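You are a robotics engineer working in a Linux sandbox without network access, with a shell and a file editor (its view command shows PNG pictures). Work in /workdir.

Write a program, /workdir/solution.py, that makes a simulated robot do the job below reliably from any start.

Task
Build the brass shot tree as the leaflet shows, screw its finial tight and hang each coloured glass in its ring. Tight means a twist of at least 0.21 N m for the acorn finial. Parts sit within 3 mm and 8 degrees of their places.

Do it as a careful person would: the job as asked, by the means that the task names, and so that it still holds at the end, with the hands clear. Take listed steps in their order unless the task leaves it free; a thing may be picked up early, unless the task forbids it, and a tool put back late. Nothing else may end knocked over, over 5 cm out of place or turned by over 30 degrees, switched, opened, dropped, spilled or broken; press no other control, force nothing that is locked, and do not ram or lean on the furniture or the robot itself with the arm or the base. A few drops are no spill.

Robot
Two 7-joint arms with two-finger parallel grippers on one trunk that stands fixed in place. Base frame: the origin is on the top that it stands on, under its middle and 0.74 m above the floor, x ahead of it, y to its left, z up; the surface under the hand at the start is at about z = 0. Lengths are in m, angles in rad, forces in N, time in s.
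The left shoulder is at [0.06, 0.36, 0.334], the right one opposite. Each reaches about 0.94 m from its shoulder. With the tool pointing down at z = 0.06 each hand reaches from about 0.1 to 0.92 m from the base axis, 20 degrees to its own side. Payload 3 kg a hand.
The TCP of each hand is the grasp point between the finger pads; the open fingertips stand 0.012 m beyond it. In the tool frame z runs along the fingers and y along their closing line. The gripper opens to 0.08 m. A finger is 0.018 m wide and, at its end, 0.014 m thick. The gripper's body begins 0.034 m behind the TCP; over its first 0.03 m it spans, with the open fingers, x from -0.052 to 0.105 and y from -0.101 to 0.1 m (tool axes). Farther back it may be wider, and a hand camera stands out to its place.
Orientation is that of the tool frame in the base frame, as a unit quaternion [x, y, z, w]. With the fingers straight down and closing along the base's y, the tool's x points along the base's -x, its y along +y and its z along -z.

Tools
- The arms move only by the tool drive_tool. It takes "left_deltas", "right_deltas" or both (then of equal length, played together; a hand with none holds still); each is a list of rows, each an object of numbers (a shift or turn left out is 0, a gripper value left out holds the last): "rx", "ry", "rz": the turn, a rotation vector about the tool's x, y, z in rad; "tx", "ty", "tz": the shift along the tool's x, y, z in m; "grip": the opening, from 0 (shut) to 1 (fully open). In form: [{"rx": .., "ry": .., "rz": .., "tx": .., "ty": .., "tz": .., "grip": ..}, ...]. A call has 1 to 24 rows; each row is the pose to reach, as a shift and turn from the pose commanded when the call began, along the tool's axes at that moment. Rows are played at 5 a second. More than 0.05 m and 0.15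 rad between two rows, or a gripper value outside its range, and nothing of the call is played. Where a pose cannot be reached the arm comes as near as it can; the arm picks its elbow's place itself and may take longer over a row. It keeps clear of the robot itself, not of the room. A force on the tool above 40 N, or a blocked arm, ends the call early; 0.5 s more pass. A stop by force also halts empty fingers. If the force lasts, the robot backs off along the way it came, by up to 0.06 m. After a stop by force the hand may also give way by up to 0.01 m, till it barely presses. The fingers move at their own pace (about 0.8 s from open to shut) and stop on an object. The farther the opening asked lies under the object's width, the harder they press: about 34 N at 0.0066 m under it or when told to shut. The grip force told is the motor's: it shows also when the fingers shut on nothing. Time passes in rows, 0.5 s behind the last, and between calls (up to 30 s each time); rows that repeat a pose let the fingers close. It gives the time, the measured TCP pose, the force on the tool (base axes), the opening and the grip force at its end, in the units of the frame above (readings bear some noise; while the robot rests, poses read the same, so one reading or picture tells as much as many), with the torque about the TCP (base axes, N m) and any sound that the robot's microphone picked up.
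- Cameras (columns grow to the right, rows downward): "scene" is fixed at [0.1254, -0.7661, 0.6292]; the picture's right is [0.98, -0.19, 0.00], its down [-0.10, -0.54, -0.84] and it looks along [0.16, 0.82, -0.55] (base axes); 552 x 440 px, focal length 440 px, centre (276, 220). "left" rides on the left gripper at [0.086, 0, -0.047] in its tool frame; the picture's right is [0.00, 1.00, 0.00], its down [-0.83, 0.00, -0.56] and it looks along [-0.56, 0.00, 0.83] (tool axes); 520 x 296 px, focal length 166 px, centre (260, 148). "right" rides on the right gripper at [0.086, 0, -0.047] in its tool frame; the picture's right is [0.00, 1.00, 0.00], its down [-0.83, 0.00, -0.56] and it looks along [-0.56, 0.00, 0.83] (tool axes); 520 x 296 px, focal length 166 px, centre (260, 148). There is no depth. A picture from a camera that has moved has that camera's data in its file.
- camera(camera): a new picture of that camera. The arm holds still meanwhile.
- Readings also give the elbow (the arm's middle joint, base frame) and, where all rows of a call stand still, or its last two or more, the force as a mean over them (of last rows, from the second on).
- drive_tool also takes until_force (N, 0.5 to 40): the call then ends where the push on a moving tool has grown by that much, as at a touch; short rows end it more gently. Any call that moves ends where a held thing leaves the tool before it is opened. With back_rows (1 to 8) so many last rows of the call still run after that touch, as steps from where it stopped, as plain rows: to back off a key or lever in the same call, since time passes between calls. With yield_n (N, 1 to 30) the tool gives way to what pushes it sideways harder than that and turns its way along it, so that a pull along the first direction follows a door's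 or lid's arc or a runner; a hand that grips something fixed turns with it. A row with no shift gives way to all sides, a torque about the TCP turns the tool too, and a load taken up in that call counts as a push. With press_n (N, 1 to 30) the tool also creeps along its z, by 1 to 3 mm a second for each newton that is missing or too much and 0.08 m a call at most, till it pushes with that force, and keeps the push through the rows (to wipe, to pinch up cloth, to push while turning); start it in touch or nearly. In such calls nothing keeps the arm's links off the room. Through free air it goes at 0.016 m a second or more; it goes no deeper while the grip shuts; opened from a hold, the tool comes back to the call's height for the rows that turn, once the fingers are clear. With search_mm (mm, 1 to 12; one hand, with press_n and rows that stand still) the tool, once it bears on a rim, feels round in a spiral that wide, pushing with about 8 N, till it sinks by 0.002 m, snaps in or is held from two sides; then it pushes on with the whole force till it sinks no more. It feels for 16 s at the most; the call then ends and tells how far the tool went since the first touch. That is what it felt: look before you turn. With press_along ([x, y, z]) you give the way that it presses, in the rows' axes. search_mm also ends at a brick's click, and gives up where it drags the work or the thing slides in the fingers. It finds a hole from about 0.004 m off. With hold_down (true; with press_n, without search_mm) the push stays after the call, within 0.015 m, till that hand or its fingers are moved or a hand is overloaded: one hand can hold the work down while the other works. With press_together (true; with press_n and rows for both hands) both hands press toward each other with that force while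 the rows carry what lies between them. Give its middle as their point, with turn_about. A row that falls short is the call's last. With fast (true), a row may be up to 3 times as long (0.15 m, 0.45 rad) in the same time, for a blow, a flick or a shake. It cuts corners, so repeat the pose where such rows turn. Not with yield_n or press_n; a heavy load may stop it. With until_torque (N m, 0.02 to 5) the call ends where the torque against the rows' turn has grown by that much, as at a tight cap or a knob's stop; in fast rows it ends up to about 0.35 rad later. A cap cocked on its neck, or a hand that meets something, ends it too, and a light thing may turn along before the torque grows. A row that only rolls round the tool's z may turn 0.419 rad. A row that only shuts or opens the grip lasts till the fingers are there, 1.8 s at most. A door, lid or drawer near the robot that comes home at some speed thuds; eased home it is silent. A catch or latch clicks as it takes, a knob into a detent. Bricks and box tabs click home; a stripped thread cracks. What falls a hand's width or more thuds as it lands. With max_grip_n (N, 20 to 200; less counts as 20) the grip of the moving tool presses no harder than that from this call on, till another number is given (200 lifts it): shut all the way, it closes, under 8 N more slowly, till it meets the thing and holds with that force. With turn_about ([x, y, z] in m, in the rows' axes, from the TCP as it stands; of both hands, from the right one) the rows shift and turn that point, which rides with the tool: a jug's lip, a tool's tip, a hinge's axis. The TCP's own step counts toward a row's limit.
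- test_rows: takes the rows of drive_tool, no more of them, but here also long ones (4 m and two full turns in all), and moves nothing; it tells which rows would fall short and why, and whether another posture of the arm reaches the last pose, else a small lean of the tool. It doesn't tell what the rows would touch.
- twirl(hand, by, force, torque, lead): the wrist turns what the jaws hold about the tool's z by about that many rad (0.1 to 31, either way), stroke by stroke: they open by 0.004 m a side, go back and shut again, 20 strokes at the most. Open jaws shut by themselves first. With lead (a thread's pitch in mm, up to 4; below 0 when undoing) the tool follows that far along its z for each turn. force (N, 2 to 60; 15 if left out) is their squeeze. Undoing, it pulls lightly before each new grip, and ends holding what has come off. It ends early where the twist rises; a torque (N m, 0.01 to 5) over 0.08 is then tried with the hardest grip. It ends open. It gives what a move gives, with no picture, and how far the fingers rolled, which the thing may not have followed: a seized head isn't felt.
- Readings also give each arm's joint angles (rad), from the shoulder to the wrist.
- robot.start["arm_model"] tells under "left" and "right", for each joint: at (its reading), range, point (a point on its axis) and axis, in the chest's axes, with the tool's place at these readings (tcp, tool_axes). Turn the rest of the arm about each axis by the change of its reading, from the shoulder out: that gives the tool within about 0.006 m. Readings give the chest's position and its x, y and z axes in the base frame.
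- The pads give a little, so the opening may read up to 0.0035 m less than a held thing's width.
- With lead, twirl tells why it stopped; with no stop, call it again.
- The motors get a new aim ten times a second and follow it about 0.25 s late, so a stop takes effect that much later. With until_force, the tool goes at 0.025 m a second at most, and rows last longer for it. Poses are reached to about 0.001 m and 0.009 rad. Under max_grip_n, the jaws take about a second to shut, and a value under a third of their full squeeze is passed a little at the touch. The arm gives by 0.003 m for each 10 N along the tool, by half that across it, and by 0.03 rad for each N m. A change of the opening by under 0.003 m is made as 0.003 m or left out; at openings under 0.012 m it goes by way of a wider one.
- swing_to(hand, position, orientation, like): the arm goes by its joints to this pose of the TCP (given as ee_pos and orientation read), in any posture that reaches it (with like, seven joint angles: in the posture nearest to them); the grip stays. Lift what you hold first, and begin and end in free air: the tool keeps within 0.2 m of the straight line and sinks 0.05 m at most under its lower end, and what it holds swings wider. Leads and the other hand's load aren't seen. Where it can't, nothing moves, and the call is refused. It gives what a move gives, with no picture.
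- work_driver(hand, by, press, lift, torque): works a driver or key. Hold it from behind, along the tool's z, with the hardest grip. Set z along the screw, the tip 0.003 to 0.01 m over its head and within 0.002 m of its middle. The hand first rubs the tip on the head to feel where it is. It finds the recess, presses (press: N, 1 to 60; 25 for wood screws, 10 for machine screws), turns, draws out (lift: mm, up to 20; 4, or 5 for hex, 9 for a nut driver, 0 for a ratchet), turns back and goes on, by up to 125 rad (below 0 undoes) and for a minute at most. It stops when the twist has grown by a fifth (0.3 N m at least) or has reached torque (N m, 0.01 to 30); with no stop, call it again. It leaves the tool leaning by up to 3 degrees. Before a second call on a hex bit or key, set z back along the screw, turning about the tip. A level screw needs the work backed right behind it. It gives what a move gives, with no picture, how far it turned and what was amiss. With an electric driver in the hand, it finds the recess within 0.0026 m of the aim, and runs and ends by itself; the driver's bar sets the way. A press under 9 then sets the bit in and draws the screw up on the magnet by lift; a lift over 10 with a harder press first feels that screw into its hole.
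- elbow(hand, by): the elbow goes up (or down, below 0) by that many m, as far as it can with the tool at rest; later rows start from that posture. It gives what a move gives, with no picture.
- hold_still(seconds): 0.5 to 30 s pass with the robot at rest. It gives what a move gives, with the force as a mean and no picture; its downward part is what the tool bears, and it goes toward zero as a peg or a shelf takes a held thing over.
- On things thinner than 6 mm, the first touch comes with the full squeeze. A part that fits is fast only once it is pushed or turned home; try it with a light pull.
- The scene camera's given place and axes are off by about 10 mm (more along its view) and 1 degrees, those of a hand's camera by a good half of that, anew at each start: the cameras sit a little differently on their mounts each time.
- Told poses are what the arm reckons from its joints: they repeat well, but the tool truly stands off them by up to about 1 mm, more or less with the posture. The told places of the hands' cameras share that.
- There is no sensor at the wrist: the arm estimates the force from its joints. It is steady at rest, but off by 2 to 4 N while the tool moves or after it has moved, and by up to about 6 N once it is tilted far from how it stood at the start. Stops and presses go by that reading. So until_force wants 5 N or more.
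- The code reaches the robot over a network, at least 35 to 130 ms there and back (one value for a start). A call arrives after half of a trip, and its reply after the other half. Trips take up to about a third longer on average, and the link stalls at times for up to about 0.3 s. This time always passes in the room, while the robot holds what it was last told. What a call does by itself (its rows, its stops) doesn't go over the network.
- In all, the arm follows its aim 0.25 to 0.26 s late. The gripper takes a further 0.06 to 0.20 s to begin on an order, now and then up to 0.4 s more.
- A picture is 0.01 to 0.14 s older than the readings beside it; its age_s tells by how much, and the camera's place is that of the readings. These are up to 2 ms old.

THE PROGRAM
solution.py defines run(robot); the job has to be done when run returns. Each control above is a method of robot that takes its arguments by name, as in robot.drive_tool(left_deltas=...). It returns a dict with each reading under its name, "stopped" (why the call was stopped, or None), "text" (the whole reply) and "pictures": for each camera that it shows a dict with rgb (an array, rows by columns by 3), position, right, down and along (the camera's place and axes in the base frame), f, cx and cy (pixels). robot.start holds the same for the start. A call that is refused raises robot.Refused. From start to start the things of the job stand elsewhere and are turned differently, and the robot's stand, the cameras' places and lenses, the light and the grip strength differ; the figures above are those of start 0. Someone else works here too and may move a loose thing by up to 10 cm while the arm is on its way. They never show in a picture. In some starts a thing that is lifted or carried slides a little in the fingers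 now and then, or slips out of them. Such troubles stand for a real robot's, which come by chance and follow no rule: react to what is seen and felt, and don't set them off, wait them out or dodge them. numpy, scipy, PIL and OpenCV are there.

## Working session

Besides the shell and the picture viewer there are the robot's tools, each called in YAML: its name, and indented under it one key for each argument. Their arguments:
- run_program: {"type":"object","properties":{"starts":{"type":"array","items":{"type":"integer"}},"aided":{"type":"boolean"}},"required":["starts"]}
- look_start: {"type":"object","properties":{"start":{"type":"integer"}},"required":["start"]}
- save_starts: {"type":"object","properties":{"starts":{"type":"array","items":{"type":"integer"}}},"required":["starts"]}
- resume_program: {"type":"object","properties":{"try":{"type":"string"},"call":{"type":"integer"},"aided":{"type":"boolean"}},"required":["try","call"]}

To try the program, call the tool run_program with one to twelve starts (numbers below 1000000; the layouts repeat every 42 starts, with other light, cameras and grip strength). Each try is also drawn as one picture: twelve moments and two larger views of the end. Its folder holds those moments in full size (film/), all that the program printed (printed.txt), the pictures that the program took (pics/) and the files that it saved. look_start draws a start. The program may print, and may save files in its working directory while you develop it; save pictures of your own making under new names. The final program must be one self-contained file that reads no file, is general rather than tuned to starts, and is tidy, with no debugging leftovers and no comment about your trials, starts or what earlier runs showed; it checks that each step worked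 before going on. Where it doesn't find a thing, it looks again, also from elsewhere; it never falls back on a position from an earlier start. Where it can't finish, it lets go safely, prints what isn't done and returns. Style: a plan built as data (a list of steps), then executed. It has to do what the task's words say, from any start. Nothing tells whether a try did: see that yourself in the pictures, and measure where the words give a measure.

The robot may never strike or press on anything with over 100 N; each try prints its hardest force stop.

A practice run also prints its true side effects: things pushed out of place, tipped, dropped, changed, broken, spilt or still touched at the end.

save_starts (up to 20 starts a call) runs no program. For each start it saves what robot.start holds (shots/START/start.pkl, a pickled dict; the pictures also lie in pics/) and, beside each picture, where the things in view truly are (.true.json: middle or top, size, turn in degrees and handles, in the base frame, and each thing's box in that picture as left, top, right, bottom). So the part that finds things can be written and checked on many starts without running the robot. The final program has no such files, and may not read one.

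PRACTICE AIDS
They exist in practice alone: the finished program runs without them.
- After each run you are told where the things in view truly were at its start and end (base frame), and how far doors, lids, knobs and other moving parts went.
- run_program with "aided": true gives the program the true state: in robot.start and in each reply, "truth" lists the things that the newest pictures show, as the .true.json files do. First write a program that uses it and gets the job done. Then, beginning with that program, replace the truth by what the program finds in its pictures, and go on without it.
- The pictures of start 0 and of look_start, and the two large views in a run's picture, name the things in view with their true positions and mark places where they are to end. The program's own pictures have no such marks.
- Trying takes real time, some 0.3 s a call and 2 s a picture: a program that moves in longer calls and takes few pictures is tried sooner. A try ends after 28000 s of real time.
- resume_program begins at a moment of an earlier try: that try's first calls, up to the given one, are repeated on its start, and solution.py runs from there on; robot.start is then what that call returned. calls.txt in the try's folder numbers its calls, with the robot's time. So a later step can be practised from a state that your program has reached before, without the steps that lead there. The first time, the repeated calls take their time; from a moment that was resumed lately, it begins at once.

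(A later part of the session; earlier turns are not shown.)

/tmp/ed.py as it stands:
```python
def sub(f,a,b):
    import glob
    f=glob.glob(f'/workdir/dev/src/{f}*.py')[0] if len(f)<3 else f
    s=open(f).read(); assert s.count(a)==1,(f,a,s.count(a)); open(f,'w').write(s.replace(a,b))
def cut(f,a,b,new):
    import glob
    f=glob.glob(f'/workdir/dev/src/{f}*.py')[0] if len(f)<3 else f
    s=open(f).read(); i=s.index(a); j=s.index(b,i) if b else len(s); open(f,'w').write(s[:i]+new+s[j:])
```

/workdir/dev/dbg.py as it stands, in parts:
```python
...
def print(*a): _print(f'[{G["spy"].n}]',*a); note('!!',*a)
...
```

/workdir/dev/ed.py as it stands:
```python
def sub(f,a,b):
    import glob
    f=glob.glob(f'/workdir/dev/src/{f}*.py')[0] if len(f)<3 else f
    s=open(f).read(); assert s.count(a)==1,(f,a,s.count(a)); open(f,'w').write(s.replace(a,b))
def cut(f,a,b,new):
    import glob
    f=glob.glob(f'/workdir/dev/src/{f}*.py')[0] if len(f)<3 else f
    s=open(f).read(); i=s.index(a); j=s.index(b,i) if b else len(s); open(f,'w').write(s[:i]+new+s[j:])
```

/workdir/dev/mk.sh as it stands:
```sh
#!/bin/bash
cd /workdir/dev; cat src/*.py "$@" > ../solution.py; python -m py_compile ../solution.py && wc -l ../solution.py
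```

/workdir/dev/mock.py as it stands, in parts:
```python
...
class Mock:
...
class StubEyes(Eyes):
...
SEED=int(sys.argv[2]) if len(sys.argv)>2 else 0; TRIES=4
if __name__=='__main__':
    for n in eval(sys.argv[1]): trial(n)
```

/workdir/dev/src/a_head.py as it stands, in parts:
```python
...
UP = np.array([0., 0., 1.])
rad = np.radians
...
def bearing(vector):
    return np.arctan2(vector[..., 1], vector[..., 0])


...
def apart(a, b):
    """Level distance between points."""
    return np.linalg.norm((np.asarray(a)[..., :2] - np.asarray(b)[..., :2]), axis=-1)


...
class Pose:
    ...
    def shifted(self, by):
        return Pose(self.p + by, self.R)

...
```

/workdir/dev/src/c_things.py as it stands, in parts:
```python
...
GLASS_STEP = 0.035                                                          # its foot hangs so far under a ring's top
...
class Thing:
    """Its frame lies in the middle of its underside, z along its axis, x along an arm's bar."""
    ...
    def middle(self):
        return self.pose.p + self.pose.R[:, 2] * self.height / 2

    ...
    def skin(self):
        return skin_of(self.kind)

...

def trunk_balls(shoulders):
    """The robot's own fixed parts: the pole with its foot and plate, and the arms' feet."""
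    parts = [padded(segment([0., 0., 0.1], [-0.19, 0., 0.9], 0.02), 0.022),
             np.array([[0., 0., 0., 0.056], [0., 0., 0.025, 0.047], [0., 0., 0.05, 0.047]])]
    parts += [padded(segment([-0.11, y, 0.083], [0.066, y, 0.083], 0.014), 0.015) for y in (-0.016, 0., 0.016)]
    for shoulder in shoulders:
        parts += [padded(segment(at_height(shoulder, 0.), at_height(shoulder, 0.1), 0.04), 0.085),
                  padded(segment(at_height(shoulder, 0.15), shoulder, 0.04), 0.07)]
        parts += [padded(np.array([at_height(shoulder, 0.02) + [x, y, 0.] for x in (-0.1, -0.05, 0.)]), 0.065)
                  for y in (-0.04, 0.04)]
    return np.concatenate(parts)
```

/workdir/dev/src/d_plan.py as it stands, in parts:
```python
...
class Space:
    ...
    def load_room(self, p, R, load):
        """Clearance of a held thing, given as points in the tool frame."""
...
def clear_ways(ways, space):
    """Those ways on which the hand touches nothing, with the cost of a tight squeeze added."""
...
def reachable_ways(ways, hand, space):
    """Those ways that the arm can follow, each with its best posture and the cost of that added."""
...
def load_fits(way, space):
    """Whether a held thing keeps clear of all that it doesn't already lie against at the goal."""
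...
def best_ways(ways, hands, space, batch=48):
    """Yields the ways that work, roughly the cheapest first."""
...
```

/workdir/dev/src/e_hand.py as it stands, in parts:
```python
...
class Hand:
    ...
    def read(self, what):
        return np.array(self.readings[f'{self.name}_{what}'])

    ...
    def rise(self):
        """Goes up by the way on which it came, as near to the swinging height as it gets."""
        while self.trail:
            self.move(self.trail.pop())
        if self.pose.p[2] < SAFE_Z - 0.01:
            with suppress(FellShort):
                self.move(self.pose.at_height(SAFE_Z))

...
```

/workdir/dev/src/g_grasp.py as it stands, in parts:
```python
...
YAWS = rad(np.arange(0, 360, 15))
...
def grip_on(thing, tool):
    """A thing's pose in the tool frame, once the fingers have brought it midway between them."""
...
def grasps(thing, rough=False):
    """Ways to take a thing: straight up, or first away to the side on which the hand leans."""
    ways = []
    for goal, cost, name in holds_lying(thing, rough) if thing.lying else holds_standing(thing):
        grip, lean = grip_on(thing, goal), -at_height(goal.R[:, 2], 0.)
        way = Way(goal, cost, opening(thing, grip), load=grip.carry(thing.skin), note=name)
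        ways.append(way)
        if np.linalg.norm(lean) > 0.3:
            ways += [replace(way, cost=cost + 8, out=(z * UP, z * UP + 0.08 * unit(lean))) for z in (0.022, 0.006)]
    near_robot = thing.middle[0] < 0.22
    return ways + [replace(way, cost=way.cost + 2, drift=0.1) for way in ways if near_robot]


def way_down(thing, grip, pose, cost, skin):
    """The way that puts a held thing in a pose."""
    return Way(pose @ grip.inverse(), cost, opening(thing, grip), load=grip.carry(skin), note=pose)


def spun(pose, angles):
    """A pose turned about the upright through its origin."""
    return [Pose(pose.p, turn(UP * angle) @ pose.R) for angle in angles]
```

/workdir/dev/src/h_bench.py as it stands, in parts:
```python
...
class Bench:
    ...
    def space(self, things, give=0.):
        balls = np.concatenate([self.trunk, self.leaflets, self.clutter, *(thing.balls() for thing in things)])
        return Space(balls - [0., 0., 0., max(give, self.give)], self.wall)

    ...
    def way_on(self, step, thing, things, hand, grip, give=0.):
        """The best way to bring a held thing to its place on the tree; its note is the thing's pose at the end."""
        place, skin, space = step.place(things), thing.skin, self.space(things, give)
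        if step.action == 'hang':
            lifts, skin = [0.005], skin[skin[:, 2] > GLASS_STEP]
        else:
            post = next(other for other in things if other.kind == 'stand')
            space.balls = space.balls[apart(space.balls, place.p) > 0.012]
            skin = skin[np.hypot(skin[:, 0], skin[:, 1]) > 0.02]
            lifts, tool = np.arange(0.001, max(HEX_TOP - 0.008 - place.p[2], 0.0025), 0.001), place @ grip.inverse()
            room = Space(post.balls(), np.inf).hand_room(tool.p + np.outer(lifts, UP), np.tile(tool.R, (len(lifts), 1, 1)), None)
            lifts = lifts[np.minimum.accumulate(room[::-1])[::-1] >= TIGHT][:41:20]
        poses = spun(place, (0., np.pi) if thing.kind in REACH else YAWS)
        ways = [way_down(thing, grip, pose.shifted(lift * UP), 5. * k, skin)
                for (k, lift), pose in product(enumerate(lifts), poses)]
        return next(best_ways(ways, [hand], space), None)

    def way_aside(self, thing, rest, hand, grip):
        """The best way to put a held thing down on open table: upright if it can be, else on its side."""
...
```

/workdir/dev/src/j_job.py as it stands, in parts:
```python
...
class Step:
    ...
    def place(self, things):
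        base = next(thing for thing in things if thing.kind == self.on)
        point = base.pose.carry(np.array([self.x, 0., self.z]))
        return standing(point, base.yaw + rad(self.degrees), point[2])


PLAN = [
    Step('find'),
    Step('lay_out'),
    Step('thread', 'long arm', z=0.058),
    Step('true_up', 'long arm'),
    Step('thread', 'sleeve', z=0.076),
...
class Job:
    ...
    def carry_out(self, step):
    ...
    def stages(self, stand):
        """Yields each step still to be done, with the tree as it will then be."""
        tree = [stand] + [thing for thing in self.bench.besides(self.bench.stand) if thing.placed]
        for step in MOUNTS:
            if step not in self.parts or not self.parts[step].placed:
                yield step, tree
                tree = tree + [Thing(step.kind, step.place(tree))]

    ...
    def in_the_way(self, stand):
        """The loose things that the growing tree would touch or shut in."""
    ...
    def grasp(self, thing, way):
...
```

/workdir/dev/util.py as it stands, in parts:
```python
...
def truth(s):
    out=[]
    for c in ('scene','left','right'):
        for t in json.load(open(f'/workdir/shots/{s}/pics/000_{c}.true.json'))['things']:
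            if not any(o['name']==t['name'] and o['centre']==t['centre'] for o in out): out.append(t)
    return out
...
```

```bash
cd /workdir/dev; cat src/e_hand.py src/i_eyes.py; cat dbg.py
```

```text
# --------------------------------------------------------------------- hands

class Hand:
    """One arm: its readings and its moves, in the base frame."""

    def __init__(self, robot, name, readings):
        self.robot, self.name, self.readings = robot, name, readings
        self.chain = Chain(readings['arm_model'][name], np.array(readings['chest position']))
        self.mount = Pose(np.zeros(3))  # how its camera sits off its told place
        self.table_colour = None       # as its camera shows it
        self.thing = None              # what it holds
        self.grip = None               # and the pose of that in the tool frame
        self.first_grip = None         # and that pose as it was taken
        self.rest = None               # and the thing as it was found
        self.width = 0.                # and the gap at which it is held
        self.caught = False            # and whether it has slipped and just hangs by an edge
        self.bounds = padded(self.chain.shoulder[None], 0.135)    # its own shoulder; the other arm is added
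        self.trail = []                # the corners by which it has come in under something
        self.snags = []                # poses at which it fell short or met something

    def read(self, what):
        return np.array(self.readings[f'{self.name}_{what}'])

    @property
    def pose(self):
        return Pose(self.read('ee_pos'), Rotation.from_quat(self.read('orientation')).as_matrix())

    @property
    def gap(self):
        return float(self.read('finger_gap'))

    def call(self, control, **arguments):
        try:
            reply = getattr(self.robot, control)(**arguments)
        except self.robot.Refused as refusal:
            raise Refusal(f'{control} was refused: {refusal}') from None
        self.readings.update(reply)
        if self.thing:
            self.thing.pose = self.pose @ self.grip
            if self.gap < 0.45 * self.width or 'left the tool' in (reply.get('stopped') or ''):
                self.slipped()
        return reply

    def hold(self, thing, grip, caught=False):
        self.thing, self.grip, self.first_grip, self.width, self.caught = thing, grip, grip, self.gap, caught

    def slipped(self):
        thing, self.thing = self.thing, None
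        self.jaws(0.)
        thing.lost = self.gap < 0.002
        if not thing.lost:
            self.hold(thing, self.grip.shifted(-0.02 * self.pose.R[2]), caught=True)
        raise Trouble(f'the {thing.kind} slipped {"out of" if thing.lost else "in"} the {self.name} hand')

    def rows(self, poses, gap=None):
        rows = []
        for pose in poses:
            delta = self.pose.inverse() @ pose
            rows.append(dict(zip(('tx', 'ty', 'tz', 'rx', 'ry', 'rz'), map(float, (*delta.p, *rotvec(delta.R))))))
            if gap is not None:
                rows[-1]['grip'] = float(gap / 0.08)
        return {self.name + '_deltas': rows}

    def rehearse(self, way):
        """Asks the robot, at the entry of a way, whether the arm can follow it."""
        poses = [Pose(p, way.goal.R) for p in way.samples(20)[::-1]]
        short = re.search(r'fall short: row (\d+)', self.call('test_rows', **self.rows(poses, way.gap))['text'])
        if short:
            self.snags.append(poses[int(short[1]) - 1])
            raise FellShort(f'the {self.name} arm would fall short')

    def drive(self, *goals, step=0.035, gap=None, rest=0, **options):
        """Goes straight through the goals; tells whether nothing stopped it."""
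        poses, height = [self.pose], self.pose.p[2]
        for goal in goals:
            poses += poses[-1].toward(goal, step, 0.12)
        poses = poses[1:] + poses[-1:] * rest
        for start in range(0, len(poses), 24):
            reply = self.call('drive_tool', **self.rows(poses[start:start + 24], gap), **options)
            if 'blocked' in (reply['stopped'] or '') or ('leant on' in reply['text'] and self.pose.p[2] < height):
                self.snags.append(self.pose)
                raise Trouble(f'the {self.name} arm met something')
            if reply['stopped']:
                return False
            if np.linalg.norm(self.pose.p - poses[start:start + 24][-1].p) > 0.008:
                self.snags.append(self.pose)
                raise FellShort(f'the {self.name} arm fell short')
        return True

    def move(self, *goals, **options):
        if not self.drive(*goals, **options):
            self.snags.append(self.pose)
            raise Trouble(f'the {self.name} hand met something')

    def feel(self, goal, step=0.004):
        """Goes slowly till the goal or a touch that lasts; tells how far short it ended."""
        for force in (6., 7., 8., 8.):
            before = self.pose.p
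            if self.drive(goal, step=step, until_force=force):
                break
            if force > 6 and np.linalg.norm(self.pose.p - before) < 0.002:
                break
        return np.linalg.norm(self.pose.p - goal.p)

    def settle(self, goal):
        """Takes out what is left of a move's error."""
        for _ in range(2):
            error = self.pose.inverse() @ goal
            if np.linalg.norm(error.p) > 0.0004 or np.linalg.norm(rotvec(error.R)) > 0.01:
                self.move(goal)

    def jaws(self, gap):
        self.call('drive_tool', **self.rows([self.pose], gap))

    def twirl(self, by, force, torque, **options):
        """Tells whether the twist rose to the torque."""
        reply = self.call('twirl', hand=self.name, by=by, force=force, torque=torque, **options)
        return 'torque' in (reply['stopped'] or '')

    def release(self):
        self.thing = None
        self.jaws(min(self.gap + 0.018, 0.08))

    def rise(self):
        """Goes up by the way on which it came, as near to the swinging height as it gets."""
        while self.trail:
            self.move(self.trail.pop())
        if self.pose.p[2] < SAFE_Z - 0.01:
            with suppress(FellShort):
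                self.move(self.pose.at_height(SAFE_Z))

    def swing(self, pose, posture):
        """Tells whether the arm got there."""
        try:
            reply = self.call('swing_to', hand=self.name, position=pose.p.tolist(), like=posture.tolist(),
                              orientation=Rotation.from_matrix(pose.R).as_quat().tolist())
        except Refusal:
            return False
        if reply['stopped']:
            raise Trouble(f'the {self.name} arm was stopped in its swing: {reply["stopped"]}')
        return np.linalg.norm(self.pose.p - pose.p) < 0.01

    def travel(self, pose, posture, space):
        """Swings to a pose; where a route is refused, it takes another."""
        for attempt in range(6):
            route = next(islice(routes(self, posture, space), attempt, None), None)
            if route is None:
                break
            poses = [*map(Pose, *self.chain.forward(route)[:2])][:-1] + [pose]
            if all(map(self.swing, poses, route)):
                return
        self.snags.append(pose)
        raise FellShort(f'the {self.name} arm found no way to swing')

    def balls(self):
        """The room that the arm and hand take as they stand."""
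        arm = self.chain.bulk(self.read('joint angles'))
        hand = [(0., y, z) for y in np.linspace(-0.08, 0.08, 5) for z in (-0.06, -0.095)]
        hand += [(0.088, 0., -0.065), (-0.025, 0., -0.065), (0., 0., -0.14), (0.04, 0.045, -0.13)]
        fingers = [(0., side * (self.gap / 2 + y), z) for side in (1, -1) for y, z in ((0.007, 0.), (0.013, -0.02))]
        return np.concatenate([arm, padded(self.pose.carry(np.array(hand)), 0.045),
                               padded(self.pose.carry(np.array(fingers)), 0.017)])


# ------------------------------------------------------------------- the eyes

OUTLOOKS = {  # x, y, and the hand's yaw and tilt in degrees
    'right': [(0.42, -0.44, 0, -25), (0.52, -0.17, 30, -34), (0.38, 0.08, 70, -20), (0.22, -0.1, 130, -15)],
    'left': [(0.42, 0.46, 0, -25), (0.52, 0.2, -30, -34), (0.33, -0.2, -70, -20), (0.22, 0.14, -130, -15)]}
PARTS = (*COLOURS, *COLOURS, 'sleeve', 'sleeve', *REACH, 'finial')
LENS = np.array([0.086, 0., -0.047])
IN_HAND = np.array([0.001, 0.0002, 0.001, 0.005, 0.02, 0.025])
ON_TREE = np.array([0.0015, 0.0015, 0.0015, 0.012, 0.012, 0.05])
AT_STUD = np.array([0.003, 0.003, 0.0007, 0.002, 0.002, 0.])


class Eyes:
    """Keeps what the bench knows in step with what the hands' cameras show."""

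    def __init__(self, bench):
        self.bench = bench
        self.dice = np.random.default_rng(0)

    def look(self, hand):
        bench, picture = self.bench, hand.call('camera', camera=hand.name)['pictures'][hand.name]
        return View(hand, picture, np.concatenate([bench.trunk, bench.leaflets, bench.other(hand).balls()]))

    def look_from(self, ways, hands):
        """A picture from the best of some outlooks, in a list that is empty if none can be reached."""
        bench = self.bench
        way = bench.enter(lambda: bench.best(ways, bench.besides(), [hand for hand in hands if not hand.thing]))
        if not way:
            return []
        if way.hand.gap < 0.07:
            way.hand.jaws(0.08)
        if way.goal.p[2] < SAFE_Z - 0.02:
            way.hand.move(way.goal)
        return [self.look(way.hand)]

    def tour(self, stray=0.):
        """Pictures of the whole table; with stray, from somewhere else than usual."""
        views = []
        for hand in self.bench.hands[::-1]:
            for x, y, yaw, tilt in OUTLOOKS[hand.name]:
                dx, dy, spin = stray * self.dice.uniform(-1, 1, 3) * [0.05, 0.1, 30]
                pose = Pose(np.array([min(x + dx, 0.52), y + dy, SAFE_Z - 0.01]), tool_axes(rad(yaw + spin), rad(tilt)))
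                views += self.look_from([Way(pose)], [hand])
        return views

    def look_round(self, point, count=3):
        """Pictures down onto a point from several sides."""
        views, first = [], self.dice.uniform(0, 2 * np.pi)
        for side in first + np.arange(count) * 2 * np.pi / count:
            ways = [Way(Pose(at_height(point + reach * heading(side) - R @ LENS, SAFE_Z - 0.01), R), 100 * (0.13 - reach))
                    for R in (tool_axes(yaw, rad(-20)) for yaw in YAWS[::2]) for reach in (0.13, 0.06)]
            views += views and self.look_from(ways, [views[-1].hand]) or self.look_from(ways, self.bench.hands)
        return views

    def look_at_post(self):
        """Close pictures of the post's top: from straight above, for its hexagon, and as a held part meets it."""
        views, foot = [], self.bench.stand.pose.p
        for hand, side in product(self.bench.hands, (-80, 0, 80)):
            ways = []
            for stray in range(-40, 41, 20):
                R = tool_axes(bearing(foot - hand.chain.shoulder) + rad(side + stray), rad(-8 if side else 0))
                p = at_height(foot, 0.283) - R @ LENS if side else at_height(foot, 0.245)
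                ways.append(Way(Pose(p, R), abs(stray) / 20))
            views += self.look_from(ways, [hand])
        return views

    def survey(self, stray):
        """Finds the stand, sets the cameras right on it, and finds the parts and what stands about."""
        bench = self.bench
        bench.things = []
        views = self.tour(stray)
        for hand in bench.hands:
            hand.table_colour = table_colour([view for view in views if view.hand is hand])
        stand = bench.stand = next(iter(find_stands(views)), None)
        if not stand:
            raise Trouble('the stand was not seen')
        calibrate(stand, views, (10, 8, 6, 3, 2), below=0.02)
        calibrate(stand, views, (4, 3, 2, 1.5))
        stand.placed, bench.things, bench.leaflets = True, [stand], find_leaflets(views)
        if len(bench.leaflets):
            bench.wall = np.median(bench.leaflets[bench.leaflets[:, 2] < 0, 0]) + 0.19
        for view in views:
            view.bodies = np.concatenate([view.bodies, bench.leaflets])
        close = self.look_at_post()
        views += close
        calibrate(stand, views, (6, 4, 3, 2), below=0.06)
        stand.pose = standing(stand.pose.p, hexagon_yaw(stand, close))
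        calibrate(stand, views, (5, 4, 3, 2, 2, 1.5, 1.5))
        if support(stand, close, [])[0] < 0.55:
            raise Trouble('the stand was not seen clearly')
        for kind in dict.fromkeys(PARTS):
            found = candidates(kind, views, bench.besides(), FIELD, REST_TILTS['finial'][1] * (kind == 'finial'))
            found = [thing for score, thing in found if score > 0.45]
            for _ in range(PARTS.count(kind)):
                found = [thing for thing in found if all(apart(thing.middle, t.middle) > 0.018 for t in bench.besides())]
                bench.things.append(found[0] if found else Thing(kind, standing(stand.pose.p), lost=True))
        for thing in bench.things:
            if thing.lost and not self.pick_out(thing, views, FIELD, 0.5):
                self.search(thing)
        bench.clutter, bench.spots = find_clutter(views, bench.things, np.concatenate([bench.trunk, bench.leaflets]))

    def fit_on_tree(self, arm, views):
        """An arm where the pictures show it; it may have turned on the post, or be seen from very near."""
        others = self.bench.besides(arm)
        fits = [fit(best_of(arm, views, rad(np.arange(-12, 12.1, 0.5)), 0., 1.), views, others, ON_TREE),
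                fit(arm, views, others, ON_TREE, reaches=(16, 12, 10, 7, 5, 3, 2, 1.5))]
        return max(fits, key=lambda guess: support(guess, views, others)[0])

    def confirm(self, thing, views, spread=ON_TABLE, least=0.4):
        """Whether a thing is about where it is thought to be; if so, its pose is set right."""
        others, threaded = self.bench.besides(thing), thing.placed and thing.kind in REACH
        if threaded:
            guess = self.fit_on_tree(thing, views)
        else:
            guess = fit(thing, views, others, spread, reaches=(5, 3, 2, 1.5, 1.5))
        if (likeness(guess, views, others) or 0.) < least:
            return False
        thing.pose, thing.lost = standing(guess.pose.p, guess.yaw, thing.pose.p[2]) if threaded else guess.pose, False
        return True

    def check_neighbours(self, view, point):
        """Marks as lost the loose things near a point whose places show no trace of them."""
        for thing in self.bench.besides(view.hand.thing):
            if thing.loose and 0.01 < apart(thing.middle, point) < 0.2:
                others = self.bench.besides(thing)
                if in_sight(thing, view, others) > 0.8:
                    thing.lost = (likeness(fit(thing, [view], others), [view], others) or 1.) < 0.2

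    def pick_out(self, thing, views, corners, least):
        """Looks for a lost thing, standing or fallen, in a stretch of table."""
        corners = np.clip(corners, *FIELD)
        others = self.bench.besides(thing)
        found = [entry for tilt in REST_TILTS[thing.shape]
                 for entry in candidates(thing.kind, views, others, corners, tilt)]
        score, best = max(found, key=lambda entry: entry[0], default=(0., None))
        if score > least:
            thing.pose, thing.lost = best.pose, False
        return not thing.lost

    def search(self, thing):
        """Looks for a lost thing round where it was, then all over the table."""
        stand = self.bench.stand
        if thing is stand:
            return self.find_tree()
        views = self.look_round(thing.middle)
        if thing.placed and support(stand, views, self.bench.besides(stand))[0] < 0.25:
            self.find_tree()
            views = self.look_round(thing.middle)
        if thing.placed and self.confirm(thing, views, ON_TREE):
            return
        thing.placed = False
        if self.pick_out(thing, views, [thing.middle[:2] - 0.2, thing.middle[:2] + 0.2], 0.55):
            return
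        for least in (0.52, 0.46):
            views += self.tour(1.)
            if self.pick_out(thing, views, FIELD, least):
                return
        raise Trouble(f'the {thing.kind} was not found')

    def find_tree(self):
        """Finds the stand anew, with all that is on it."""
        bench, stand = self.bench, self.bench.stand
        parts = [thing for thing in bench.things if thing.placed and thing is not stand]
        views = self.look_round(stand.pose.p, 4)
        guesses = [stand] + find_stands(views, [stand.pose.p[:2] - 0.2, stand.pose.p[:2] + 0.2])
        guesses = [fit(guess, views, [], reaches=(6, 4, 3, 2, 1.5)) for guess in guesses]
        found = max(guesses, key=lambda guess: support(guess, views, [])[0])
        if support(found, views, [])[0] < 0.35:
            raise Trouble('the stand was not found')
        shift = Pose(found.pose.p - stand.pose.p)
        for arm in [thing for thing in parts if thing.kind == 'long arm']:
            guess = best_of(replace(arm, pose=shift @ arm.pose), views, rad(np.arange(-90, 90, 1.)), 0., 1.)
            shift = guess.pose @ arm.pose.inverse()
        for thing in [stand] + parts:
            thing.pose = shift @ thing.pose
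        stand.lost = False
        if not parts:
            corner = hexagon_yaw(stand, self.look_at_post())
            stand.pose = standing(stand.pose.p, stand.yaw + wrap(corner - stand.yaw, rad(60)))

    def check_grip(self, view):
        """Measures how the held thing sits in the fingers; tells whether the picture showed that."""
        hand, thing, tool = view.hand, view.hand.thing, view.tool
        others = self.bench.besides(thing)
        starts = [replace(thing, pose=tool @ hand.first_grip)]
        starts += [best_slide(thing, view, rad(np.arange(-most, most + 1, step))) for most, step in ((8, 4), (90, 6))]
        fits = [fit(start, [view], others, IN_HAND, tool, (4, 3, 2, 1.5, 1.5), 0.0005) for start in starts]
        scores = [support(guess, [view], others)[0] - doubt for guess, doubt in zip(fits, (0., 0.07, 0.15))]
        best = np.argmax(scores)
        if scores[best] < 0.3:
            return False
        thing.pose = fits[best].pose
        if best and thing.kind not in REACH:      # one picture tells little of how far off a small thing is
            ray = unit(tool.p - view.camera.p)
            thing.pose = thing.pose.shifted(0.6 * ray * (ray @ (tool.p - (thing.pose @ hand.first_grip.inverse()).p)))
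        hand.grip = tool.inverse() @ thing.pose
        return True

    def sight(self, step, view):
        """A step's place as one picture shows it, so that the errors of arm and camera drop out."""
        bench = self.bench
        base = next(thing for thing in bench.things if thing.kind == step.on)
        others = bench.besides(base)
        if support(base, [view], others)[1] < 25:
            return step.place([base])
        if base is bench.stand:
            guess = fit(base, [view], others, AT_STUD, Pose(at_height(base.pose.p, STUD_TOP)), (4, 3, 2, 1.5, 1.5))
        else:
            guess = self.fit_on_tree(base, [view])
        if support(guess, [view], others)[0] < 0.35:
            bench.stand.lost = True
            raise Trouble(f'the {base.kind} is not where it was')
        if base is bench.stand:
            return standing(guess.pose.carry(HEX_TOP * UP), base.yaw + rad(step.degrees), step.z)
        if in_sight(guess, view, others) > 0.5:
            base.pose = standing(guess.pose.p, guess.yaw, base.pose.p[2])
        return step.place([guess])


# ---- development logging
import pickle, time, traceback, copy
NAMES={'tree stand':'stand','long tree arm':'long arm','medium tree arm':'medium arm','short tree arm':'short arm','spacer sleeve':'sleeve','acorn finial':'finial',
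 'green shooter glass':'green glass','orange shooter glass':'orange glass','blue shooter glass':'blue glass'}
LOG=[]; TXT=[]; G={}
def note(*a): TXT.append(' '.join(map(str,a)))
_print=print
def print(*a): _print(f'[{G["spy"].n}]',*a); note('!!',*a)
def mm(v): return '('+' '.join('%.1f'%(x*1e3) for x in v)+')'
class Spy:
    def __init__(s,robot): s.r=robot; s.Refused=robot.Refused; s.start=robot.start; s.n=0; s.truth=None
    def __getattr__(s,name):
        def f(**k):
            s.n+=1
            try: rep=getattr(s.r,name)(**k)
            except s.Refused as e: note(f'    [{s.n}] {name} REFUSED',str(e)[:300]); raise
            if name=='camera': s.truth=rep.get('truth'); s.pic=rep['pictures'][k['camera']]; return rep
            if name=='test_rows':
                if 'short' in rep['text']: note(f'    [{s.n}] test_rows',rep['text'][:300])
                return rep
            h=k.get('hand') or ('left' if 'left_deltas' in k else 'right')
            ex=[l for l in rep['text'].split('\n') if not l.startswith(('left_','right_','chest','clock','left joints','right joints'))]
            note(f'    [{s.n}] {name[:5]} {h[0]} {rep[h+"_ee_pos"]} F{rep[h+"_contact_force"]} g{rep[h+"_finger_gap"]} t{rep["clock"]}',k.get('until_force',''),*[e[:330] for e in ex])
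            if name=='twirl': note('        T',rep[h+'_torque'],rep[h+'_finger_force'])
            return rep
        return f
def true_err(thing):
    T=[t for t in G['spy'].truth or [] if NAMES.get(t['name'])==thing.kind]
    if not T: return ''
    mid=thing.middle if thing.kind!='stand' else thing.pose.p
    t=min(T,key=lambda t:np.linalg.norm(mid-t['centre'])); e=mid-t['centre']
    if thing.kind=='stand': e[2]=0
    y=' yaw %.1f'%wrap(np.degrees(thing.yaw)-t['yaw'],60 if thing.kind=='stand' else 180) if thing.kind in REACH or thing.kind=='stand' else ''
    return f'ERR {mm(e)}{y} tilt {np.degrees(np.arccos(thing.pose.R[2,2].clip(-1,1))):.0f}/{t["tilt"]}'
def hook(cls,name):
    def deco(f):
        old=getattr(cls,name); setattr(cls,name,lambda s,*a,**k:f(old,s,*a,**k))
    return deco
@hook(Eyes,'look')
def _(old,s,hand):
    v=old(s,hand); b=s.bench; p=dict(G['spy'].pic); p['rgb']=cv2.imencode('.png',np.asarray(p['rgb']))[1]
    fl=lambda P:P and (P.p.copy(),P.R.copy())
    LOG.append(dict(call=G['spy'].n,hand=hand.name,step=G.get('step'),pic=p,truth=G['spy'].truth,readings={k:x for k,x in hand.readings.items() if k not in('pictures','text','truth')},
        mount=fl(hand.mount),colour=hand.table_colour,things=[(t.kind,fl(t.pose),t.placed,t.lost) for t in b.things],held=b.things.index(hand.thing) if hand.thing else None,grip=fl(hand.grip),bodies=v.bodies.astype(np.float32),uses=[]))
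    v.index=len(LOG)-1; note(f'    [{G["spy"].n}] pic {v.index} {hand.name}'); return v
def use(views,what,thing):
    if len(views)==1: LOG[views[0].index]['uses'].append((what,G['job'].bench.things.index(thing)))
@hook(Eyes,'confirm')
def _(old,s,thing,views,*a,**k):
    p=thing.middle; r=old(s,thing,views,*a,**k); use(views,'confirm',thing)
    note('  confirm',thing.kind,r,'like %.2f'%(likeness(thing,views,s.bench.besides(thing)) or -1),'shift',mm(thing.middle-p),true_err(thing)); return r
@hook(Eyes,'check_grip')
def _(old,s,view):
    h=view.hand; g=h.grip; r=old(s,view); use([view],'grip',h.thing); d=h.grip@g.inverse()
    note('  grip',h.thing.kind,r,'sup %.2f/%d'%support(h.thing,[view],s.bench.besides(h.thing)),'slide',mm(d.p),np.degrees(rotvec(d.R)).round(1),true_err(h.thing)); return r
@hook(Eyes,'sight')
def _(old,s,step,view):
    b=s.bench; p=step.place(b.things).p; base=next(t for t in b.things if t.kind==step.on); use([view],'sight',base); r=old(s,step,view)
    note('  sight',step.on,'sup %.2f/%d'%support(base,[view],b.besides(base)),'shift',mm(r.p-p),true_err(base)); return r
@hook(Eyes,'check_neighbours')
def _(old,s,view,point):
    b=s.bench; old(s,view,point); out=[]
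    for t in b.things:
        if not t.placed and t is not view.hand.thing and 0.01<apart(t.middle,point)<0.2:
            o=b.besides(t); out.append('%s %.2f:%.2f%s'%(t.kind[:3],in_sight(t,view,o),likeness(fit(t,[view],o),[view],o) or -1,' LOST'*int(t.lost)))
    note('  neighbours',*out)
@hook(Eyes,'pick_out')
def _(old,s,thing,views,corners,least):
    p=thing.middle; r=old(s,thing,views,corners,least); print('pick_out',thing.kind,r,'like %.2f'%(likeness(thing,views,s.bench.besides(thing)) or -1),'from',mm(p),'to',mm(thing.middle),'upright' if thing.upright else 'lying',true_err(thing)); return r
@hook(Eyes,'survey')
def _(old,s,stray):
    old(s,stray); b=s.bench; G['world']=(b.leaflets,b.clutter,b.spots,b.wall)
    G['spy'].truth=list({(t['name'],tuple(t['centre'])):t for l in LOG for t in l['truth'] or []}.values())
    for t in b.things: note('  found',t.kind,mm(t.middle),true_err(t))
    note('  wall',b.wall,'clutter',len(b.clutter),'spots',len(b.spots),*[mm(h.mount.p) for h in b.hands])
@hook(Job,'grasp')
def _(old,s,thing,w):
    R=w.goal.R; note('  GRASP',thing.kind,w.hand.name,mm(w.goal.p),'yaw %.0f tilt %.0f cost %.1f out %d'%(np.degrees(bearing(R[:,1]))-90,np.degrees(np.arctan2(-R[2,0],-R[2,2])),w.cost,len(w.out))); return old(s,thing,w)
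@hook(Job,'set_aside')
def _(old,s,thing,*a): print('aside',thing.kind); return old(s,thing,*a)
@hook(Job,'carry_out')
def _(old,s,step):
    G['job']=s; G['step']=str(step); note('STEP',step,'call',G['spy'].n,'cpu %.0f'%time.process_time()); return old(s,step)
_run=run
def run(robot):
    G['spy']=Spy(robot)
    try: _run(G['spy'])
    except Exception: _print(traceback.format_exc())
    finally:
        pickle.dump(dict(log=LOG,world=G.get('world')),open('log.pkl','wb')); open('log.txt','w').write('\n'.join(TXT)+'\n')
```

```bash
cd /workdir/dev; cat > /tmp/m3.py <<'EOF'
import sys; n=int(sys.argv[1]); sys.argv=['x','[]','5']
src=open('/workdir/dev/mock.py').read().replace("if __name__=='__main__':","if 0:"); exec(src)
def mm(v): return '('+' '.join('%.0f'%(x*1e3) for x in v)+')'
m=Mock(n); job=m.job=Job(m); e=job.eyes=StubEyes(job.bench); e.T=util.truth(n); e.dir=np.random.default_rng(n+SEED).uniform(0,6.28)
job.carry_out(PLAN[0]); bench=job.bench
print('stand',mm(bench.stand.pose.p),np.degrees(bench.stand.yaw),'shoulders',[mm(h.chain.shoulder) for h in bench.hands])
for t in bench.things: print(' ',t.kind,mm(t.middle))
for pose in spun(bench.stand.pose, rad([0,60,120])):
    stand=replace(bench.stand,pose=pose); print('yaw',np.degrees(stand.yaw),'in way',[t.kind for t in job.in_the_way(stand)])
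    for mount,tree in job.stages(stand):
        thing=Thing(mount.kind,mount.place(tree))
        if thing.shape in('hub','glass'):
            usual = sorted({way.note: way for way in grasps(thing) if not way.out}.values(), key=lambda way: way.cost)
            ways = ((grasp, bench.way_on(mount, thing, tree, hand, grip_on(thing, grasp.goal))) for grasp in usual[:12] for hand in bench.hands)
            L=[(g.note,w.hand.name,round(g.cost+w.cost,1)) for g,w in islice((p for p in ways if p[1]),2)]
            print('   ',mount.kind,mm(thing.pose.p),'room %.3f'%bench.space([]).load_room(thing.pose.p[None], thing.pose.R[None], thing.skin)[0],L)
EOF
OMP_NUM_THREADS=1 python /tmp/m3.py 20
```

```text
stand (293 263 0) 0.0 shoulders ['(60 360 334)', '(60 -360 334)']
  stand (293 263 108)
  long arm (448 379 9)
  sleeve (350 101 23)
  green glass (430 206 29)
  green glass (318 -81 29)
  medium arm (422 451 9)
  sleeve (344 13 23)
  orange glass (463 94 29)
  orange glass (275 118 29)
  blue glass (280 38 29)
  blue glass (115 211 29)
  finial (149 52 13)
  short arm (440 -300 9)
yaw 0.0 in way ['green glass']
    long arm (293 263 58) room 0.025 [((np.float64(0.0), np.float64(0.5235987755982988)), 'right', np.float64(1.0)), ((np.float64(0.0), np.float64(2.6179938779914944)), 'right', np.float64(0.8))]
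    medium arm (293 263 122) room 0.025 [((np.float64(0.0), np.float64(0.5235987755982988)), 'right', np.float64(0.9)), ((np.float64(0.0), np.float64(2.6179938779914944)), 'right', np.float64(1.0))]
    short arm (293 263 186) room 0.025 [((np.float64(0.0), np.float64(0.5235987755982988)), 'right', np.float64(0.8)), ((np.float64(0.0), np.float64(2.6179938779914944)), 'right', np.float64(0.8))]
    green glass (420 263 27) room 0.025 [(np.float64(0.0), 'right', np.float64(7.1)), (np.float64(-0.20943951023931956), 'left', np.float64(7.5))]
    green glass (166 263 27) room 0.025 []
    orange glass (342 347 91) room 0.025 [(np.float64(0.0), 'right', np.float64(7.4)), (np.float64(-0.20943951023931956), 'left', np.float64(12.4))]
    orange glass (244 179 91) room 0.025 [(np.float64(0.0), 'right', np.float64(6.9)), (np.float64(-0.20943951023931956), 'right', np.float64(7.6))]
    blue glass (259 322 155) room 0.025 [(np.float64(0.0), 'right', np.float64(10.0)), (np.float64(0.20943951023931956), 'right', np.float64(8.0))]
    blue glass (327 204 155) room 0.025 [(np.float64(0.0), 'left', np.float64(11.3)), (np.float64(0.0), 'right', np.float64(6.2))]
yaw 59.99999999999999 in way ['orange glass']
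    long arm (293 263 58) room 0.025 [((np.float64(0.0), np.float64(0.5235987755982988)), 'right', np.float64(0.9)), ((np.float64(0.0), np.float64(2.6179938779914944)), 'right', np.float64(1.0))]
    medium arm (293 263 122) room 0.025 [((np.float64(0.0), np.float64(0.5235987755982988)), 'right', np.float64(0.8)), ((np.float64(0.0), np.float64(2.6179938779914944)), 'right', np.float64(0.9))]
    short arm (293 263 186) room 0.025 [((np.float64(0.0), np.float64(0.5235987755982988)), 'right', np.float64(1.0)), ((np.float64(0.0), np.float64(2.6179938779914944)), 'right', np.float64(0.8))]
    green glass (356 373 27) room 0.025 [(np.float64(-0.20943951023931956), 'left', np.float64(13.1)), (np.float64(0.20943951023931956), 'left', np.float64(13.3))]
    green glass (230 153 27) room 0.025 [(np.float64(0.0), 'right', np.float64(6.5)), (np.float64(-0.20943951023931956), 'right', np.float64(7.8))]
    orange glass (244 347 91) room 0.025 []
    orange glass (342 179 91) room 0.025 [(np.float64(0.0), 'left', np.float64(10.7)), (np.float64(0.0), 'right', np.float64(6.3))]
    blue glass (224 263 155) room 0.025 [(np.float64(0.0), 'right', np.float64(11.0)), (np.float64(0.20943951023931956), 'right', np.float64(8.3))]
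    blue glass (362 263 155) room 0.025 [(np.float64(0.0), 'left', np.float64(10.5)), (np.float64(0.0), 'right', np.float64(6.4))]
yaw 119.99999999999999 in way []
    long arm (293 263 58) room 0.025 [((np.float64(0.0), np.float64(0.5235987755982988)), 'right', np.float64(0.8)), ((np.float64(0.0), np.float64(2.6179938779914944)), 'right', np.float64(0.9))]
    medium arm (293 263 122) room 0.025 [((np.float64(0.0), np.float64(0.5235987755982988)), 'right', np.float64(1.0)), ((np.float64(0.0), np.float64(2.6179938779914944)), 'right', np.float64(0.8))]
    short arm (293 263 186) room 0.025 [((np.float64(0.0), np.float64(0.5235987755982988)), 'right', np.float64(0.8)), ((np.float64(0.0), np.float64(2.6179938779914944)), 'right', np.float64(1.0))]
    green glass (230 373 27) room 0.025 []
    green glass (356 153 27) room 0.025 [(np.float64(0.0), 'left', np.float64(17.7)), (np.float64(0.0), 'right', np.float64(6.3))]
    orange glass (195 263 91) room 0.025 []
    orange glass (390 263 91) room 0.025 [(np.float64(0.0), 'left', np.float64(9.7)), (np.float64(0.0), 'right', np.float64(6.5))]
    blue glass (259 204 155) room 0.025 [(np.float64(0.0), 'right', np.float64(6.2)), (np.float64(-0.20943951023931956), 'left', np.float64(14.1))]
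    blue glass (327 322 155) room 0.025 [(np.float64(0.0), 'right', np.float64(6.7)), (np.float64(-0.20943951023931956), 'left', np.float64(11.5))]
```

```bash
cd /workdir/dev; cat > /tmp/m4.py <<'EOF'
import sys; n=int(sys.argv[1]); sys.argv=['x','[]','5']
src=open('/workdir/dev/mock.py').read().replace("if __name__=='__main__':","if 0:"); exec(src)
def mm(v): return '('+' '.join('%.0f'%(x*1e3) for x in v)+')'
m=Mock(n); job=m.job=Job(m); e=job.eyes=StubEyes(job.bench); e.T=util.truth(n); e.dir=np.random.default_rng(n+SEED).uniform(0,6.28)
job.carry_out(PLAN[0]); bench=job.bench
print([ (h.name,bench.berths[h].posture.round(2)) for h in bench.hands]); print(bench.hands[0].chain.low,bench.hands[0].chain.high)
for pose in spun(bench.stand.pose, rad([0,60,120])):
    stand=replace(bench.stand,pose=pose); print('yaw',np.degrees(stand.yaw))
    for mount,tree in job.stages(stand):
        thing=Thing(mount.kind,mount.place(tree))
        if thing.shape=='glass' and apart(thing.pose.p,bench.hands[0].chain.shoulder)<0.2:
            print('  ',mount.kind,mm(thing.pose.p))
            usual = sorted({way.note: way for way in grasps(thing) if not way.out}.values(), key=lambda way: way.cost)
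            space=bench.space(tree); skin=thing.skin[thing.skin[:,2]>GLASS_STEP]
            for drift in (0,0.1):
                W=[replace(way_down(thing,grip_on(thing,g.goal),p.shifted(0.005*UP),g.cost,skin),drift=drift) for g in usual for p in spun(thing.pose,YAWS)]
                C=clear_ways(W,space); out=[]
                for h in bench.hands:
                    R=[w for w in reachable_ways(C,h,space) if load_fits(w,space)]; b=h.bounds; h.bounds=b[:1]; R1=[w for w in reachable_ways(C,h,space) if load_fits(w,space)]; h.bounds=b
                    out.append((h.name,len(R),round(min([w.cost for w in R],default=0),1),'no other arm',len(R1)))
                print('     drift',drift,'clear',len(C),out, [('%.0f/%.0f'%(np.degrees(bearing(w.goal.R[:,1]))-90,np.degrees(np.arccos(-w.goal.R[2,2])))) for w in C][:14])
EOF
OMP_NUM_THREADS=1 python /tmp/m4.py 20
```

```text
[('left', array([-0.69, -0.43, -0.34,  2.3 , -0.15,  1.25, -0.26])), ('right', array([-0.69, -0.43, -0.34,  2.3 , -0.15,  1.25, -0.26]))]
[-2.86234 -1.72788 -2.86234  0.10472 -2.86234 -0.57596 -3.64774] [2.86234 1.72788 2.86234 3.03687 2.86234 3.12414 2.07694]
yaw 0.0
   green glass (166 263 27)
     drift 0 clear 0 [('left', 0, 0, 'no other arm', 0), ('right', 0, 0, 'no other arm', 0)] []
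     drift 0.1 clear 0 [('left', 0, 0, 'no other arm', 0), ('right', 0, 0, 'no other arm', 0)] []
yaw 59.99999999999999
   orange glass (244 347 91)
     drift 0 clear 31 [('left', 0, 0, 'no other arm', 0), ('right', 0, 0, 'no other arm', 2)] ['-105/0', '-90/nan', '-60/0', '60/12', '75/12', '-270/12', '-120/12', '-105/12', '-90/12', '60/24', '75/24', '-270/24', '-120/24', '-105/24']
     drift 0.1 clear 31 [('left', 3, np.float64(16.6), 'no other arm', 3), ('right', 0, 0, 'no other arm', 2)] ['-105/0', '-90/nan', '-60/0', '60/12', '75/12', '-270/12', '-120/12', '-105/12', '-90/12', '60/24', '75/24', '-270/24', '-120/24', '-105/24']
   blue glass (224 263 155)
     drift 0 clear 45 [('left', 0, 0, 'no other arm', 0), ('right', 4, np.float64(8.3), 'no other arm', 41)] ['-15/0', '0/0', '15/0', '30/0', '45/0', '-225/0', '-210/0', '-150/0', '-135/0', '-45/0', '-30/0', '45/12', '-240/12', '-225/12']
     drift 0.1 clear 45 [('left', 0, 0, 'no other arm', 0), ('right', 4, np.float64(8.3), 'no other arm', 41)] ['-15/0', '0/0', '15/0', '30/0', '45/0', '-225/0', '-210/0', '-150/0', '-135/0', '-45/0', '-30/0', '45/12', '-240/12', '-225/12']
yaw 119.99999999999999
   green glass (230 373 27)
     drift 0 clear 1 [('left', 0, 0, 'no other arm', 0), ('right', 0, 0, 'no other arm', 0)] ['75/62']
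     drift 0.1 clear 1 [('left', 1, np.float64(26.3), 'no other arm', 1), ('right', 0, 0, 'no other arm', 0)] ['75/62']
   orange glass (195 263 91)
     drift 0 clear 3 [('left', 0, 0, 'no other arm', 0), ('right', 0, 0, 'no other arm', 0)] ['-240/12', '-225/12', '-210/12']
     drift 0.1 clear 3 [('left', 0, 0, 'no other arm', 0), ('right', 0, 0, 'no other arm', 0)] ['-240/12', '-225/12', '-210/12']/tmp/m4.py:21: RuntimeWarning: invalid value encountered in arccos
  print('     drift',drift,'clear',len(C),out, [('%.0f/%.0f'%(np.degrees(bearing(w.goal.R[:,1]))-90,np.degrees(np.arccos(-w.goal.R[2,2])))) for w in C][:14])
```

```bash
cd /workdir/dev; python - <<'EOF'
from ed import *
sub('g','''    near_robot = thing.middle[0] < 0.22
    return ways + [replace(way, cost=way.cost + 2, drift=0.1) for way in ways if near_robot]
''','''    return with_drift(ways)


def with_drift(ways):
    """Adds, for ways near the robot, ones that keep off its shoulders as they rise."""
    return ways + [replace(way, cost=way.cost + 2, drift=0.1) for way in ways if way.goal.p[0] < 0.26]
''')
sub('h','''        return next(best_ways(ways, [hand], space), None)

    def way_aside''','''        return next(best_ways(with_drift(ways), [hand], space), None)

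    def way_aside''')
EOF
cat > /tmp/m5.py <<'EOF'
import sys; N=eval(sys.argv[1]); sys.argv=['x','[]','5']
src=open('/workdir/dev/mock.py').read().replace("if __name__=='__main__':","if 0:"); exec(src)
def mm(v): return '('+' '.join('%.0f'%(x*1e3) for x in v)+')'
for n in N:
    m=Mock(n); job=m.job=Job(m); e=job.eyes=StubEyes(job.bench); e.T=util.truth(n); e.dir=np.random.default_rng(n+SEED).uniform(0,6.28)
    job.carry_out(PLAN[0]); bench=job.bench; res=[]
    for pose in spun(bench.stand.pose, rad([0,60,120])):
        stand=replace(bench.stand,pose=pose); worst=0
        for mount,tree in job.stages(stand):
            thing=Thing(mount.kind,mount.place(tree))
            if bench.space([]).load_room(thing.pose.p[None], thing.pose.R[None], thing.skin)[0]<0.008: worst=1000
            if thing.shape in('hub','glass'):
                usual = sorted({way.note: way for way in grasps(thing) if not way.out}.values(), key=lambda way: way.cost)
                ways = ((grasp, bench.way_on(mount, thing, tree, hand, grip_on(thing, grasp.goal))) for grasp in usual[:12] for hand in bench.hands)
                worst=max(worst,min((g.cost+w.cost for g,w in islice((p for p in ways if p[1]),2)),default=500))
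        res.append(round(float(worst)))
    print(n,mm(bench.stand.pose.p[:2]),res,flush=True)
EOF
(OMP_NUM_THREADS=1 python /tmp/m5.py "range(0,42,2)" > /tmp/a.txt 2>&1 & OMP_NUM_THREADS=1 python /tmp/m5.py "range(1,42,2)" > /tmp/b.txt 2>&1; wait); sort -n /tmp/a.txt /tmp/b.txt
```

```text
0 (285 44) [9, 9, 9]
1 (392 42) [7, 6, 8]
2 (327 42) [10, 9, 9]
3 (279 -5) [12, 9, 9]
4 (345 40) [9, 9, 9]
5 (318 74) [10, 9, 9]
6 (345 240) [500, 500, 10]
7 (287 -28) [9, 9, 10]
8 (327 33) [9, 9, 9]
9 (264 1) [9, 10, 9]
10 (354 -15) [8, 1000, 7]
11 (365 36) [9, 7, 12]
12 (264 12) [10, 9, 10]
13 (357 61) [9, 9, 9]
14 (356 -1) [9, 9, 9]
15 (312 15) [9, 9, 9]
16 (373 65) [8, 7, 7]
17 (324 -62) [10, 9, 9]
18 (313 50) [9, 9, 9]
19 (285 -21) [10, 9, 9]
20 (293 263) [500, 21, 500]
21 (383 42) [10, 9, 7]
22 (308 53) [11, 9, 9]
23 (463 121) [1000, 6, 500]
24 (421 8) [6, 1000, 6]
25 (346 56) [10, 9, 9]
26 (352 73) [8, 9, 9]
27 (343 47) [9, 9, 9]
28 (280 -5) [12, 9, 9]
29 (450 148) [1000, 7, 8]
30 (329 52) [10, 9, 9]
31 (328 154) [13, 15, 9]
32 (324 18) [9, 9, 9]
33 (337 50) [9, 9, 9]
34 (314 228) [500, 500, 18]
35 (326 34) [10, 9, 9]
36 (317 0) [9, 9, 12]
37 (370 -13) [1000, 8, 7]
38 (350 114) [9, 9, 7]
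39 (303 220) [500, 500, 10]
40 (316 53) [9, 9, 9]
41 (425 13) [7, 6, 6]
```

```bash
cd /workdir/dev; ./mk.sh dbg.py; (OMP_NUM_THREADS=1 nohup nice -n 19 python mock.py "[20,6,39,23,34,29,37,24,31,38]+[n for n in range(42) if n not in (20,6,39,23,34,29,37,24,31,38)]" 7 > /tmp/mock_all.txt 2>&1 &)
```

```text
2092 ../solution.py
```

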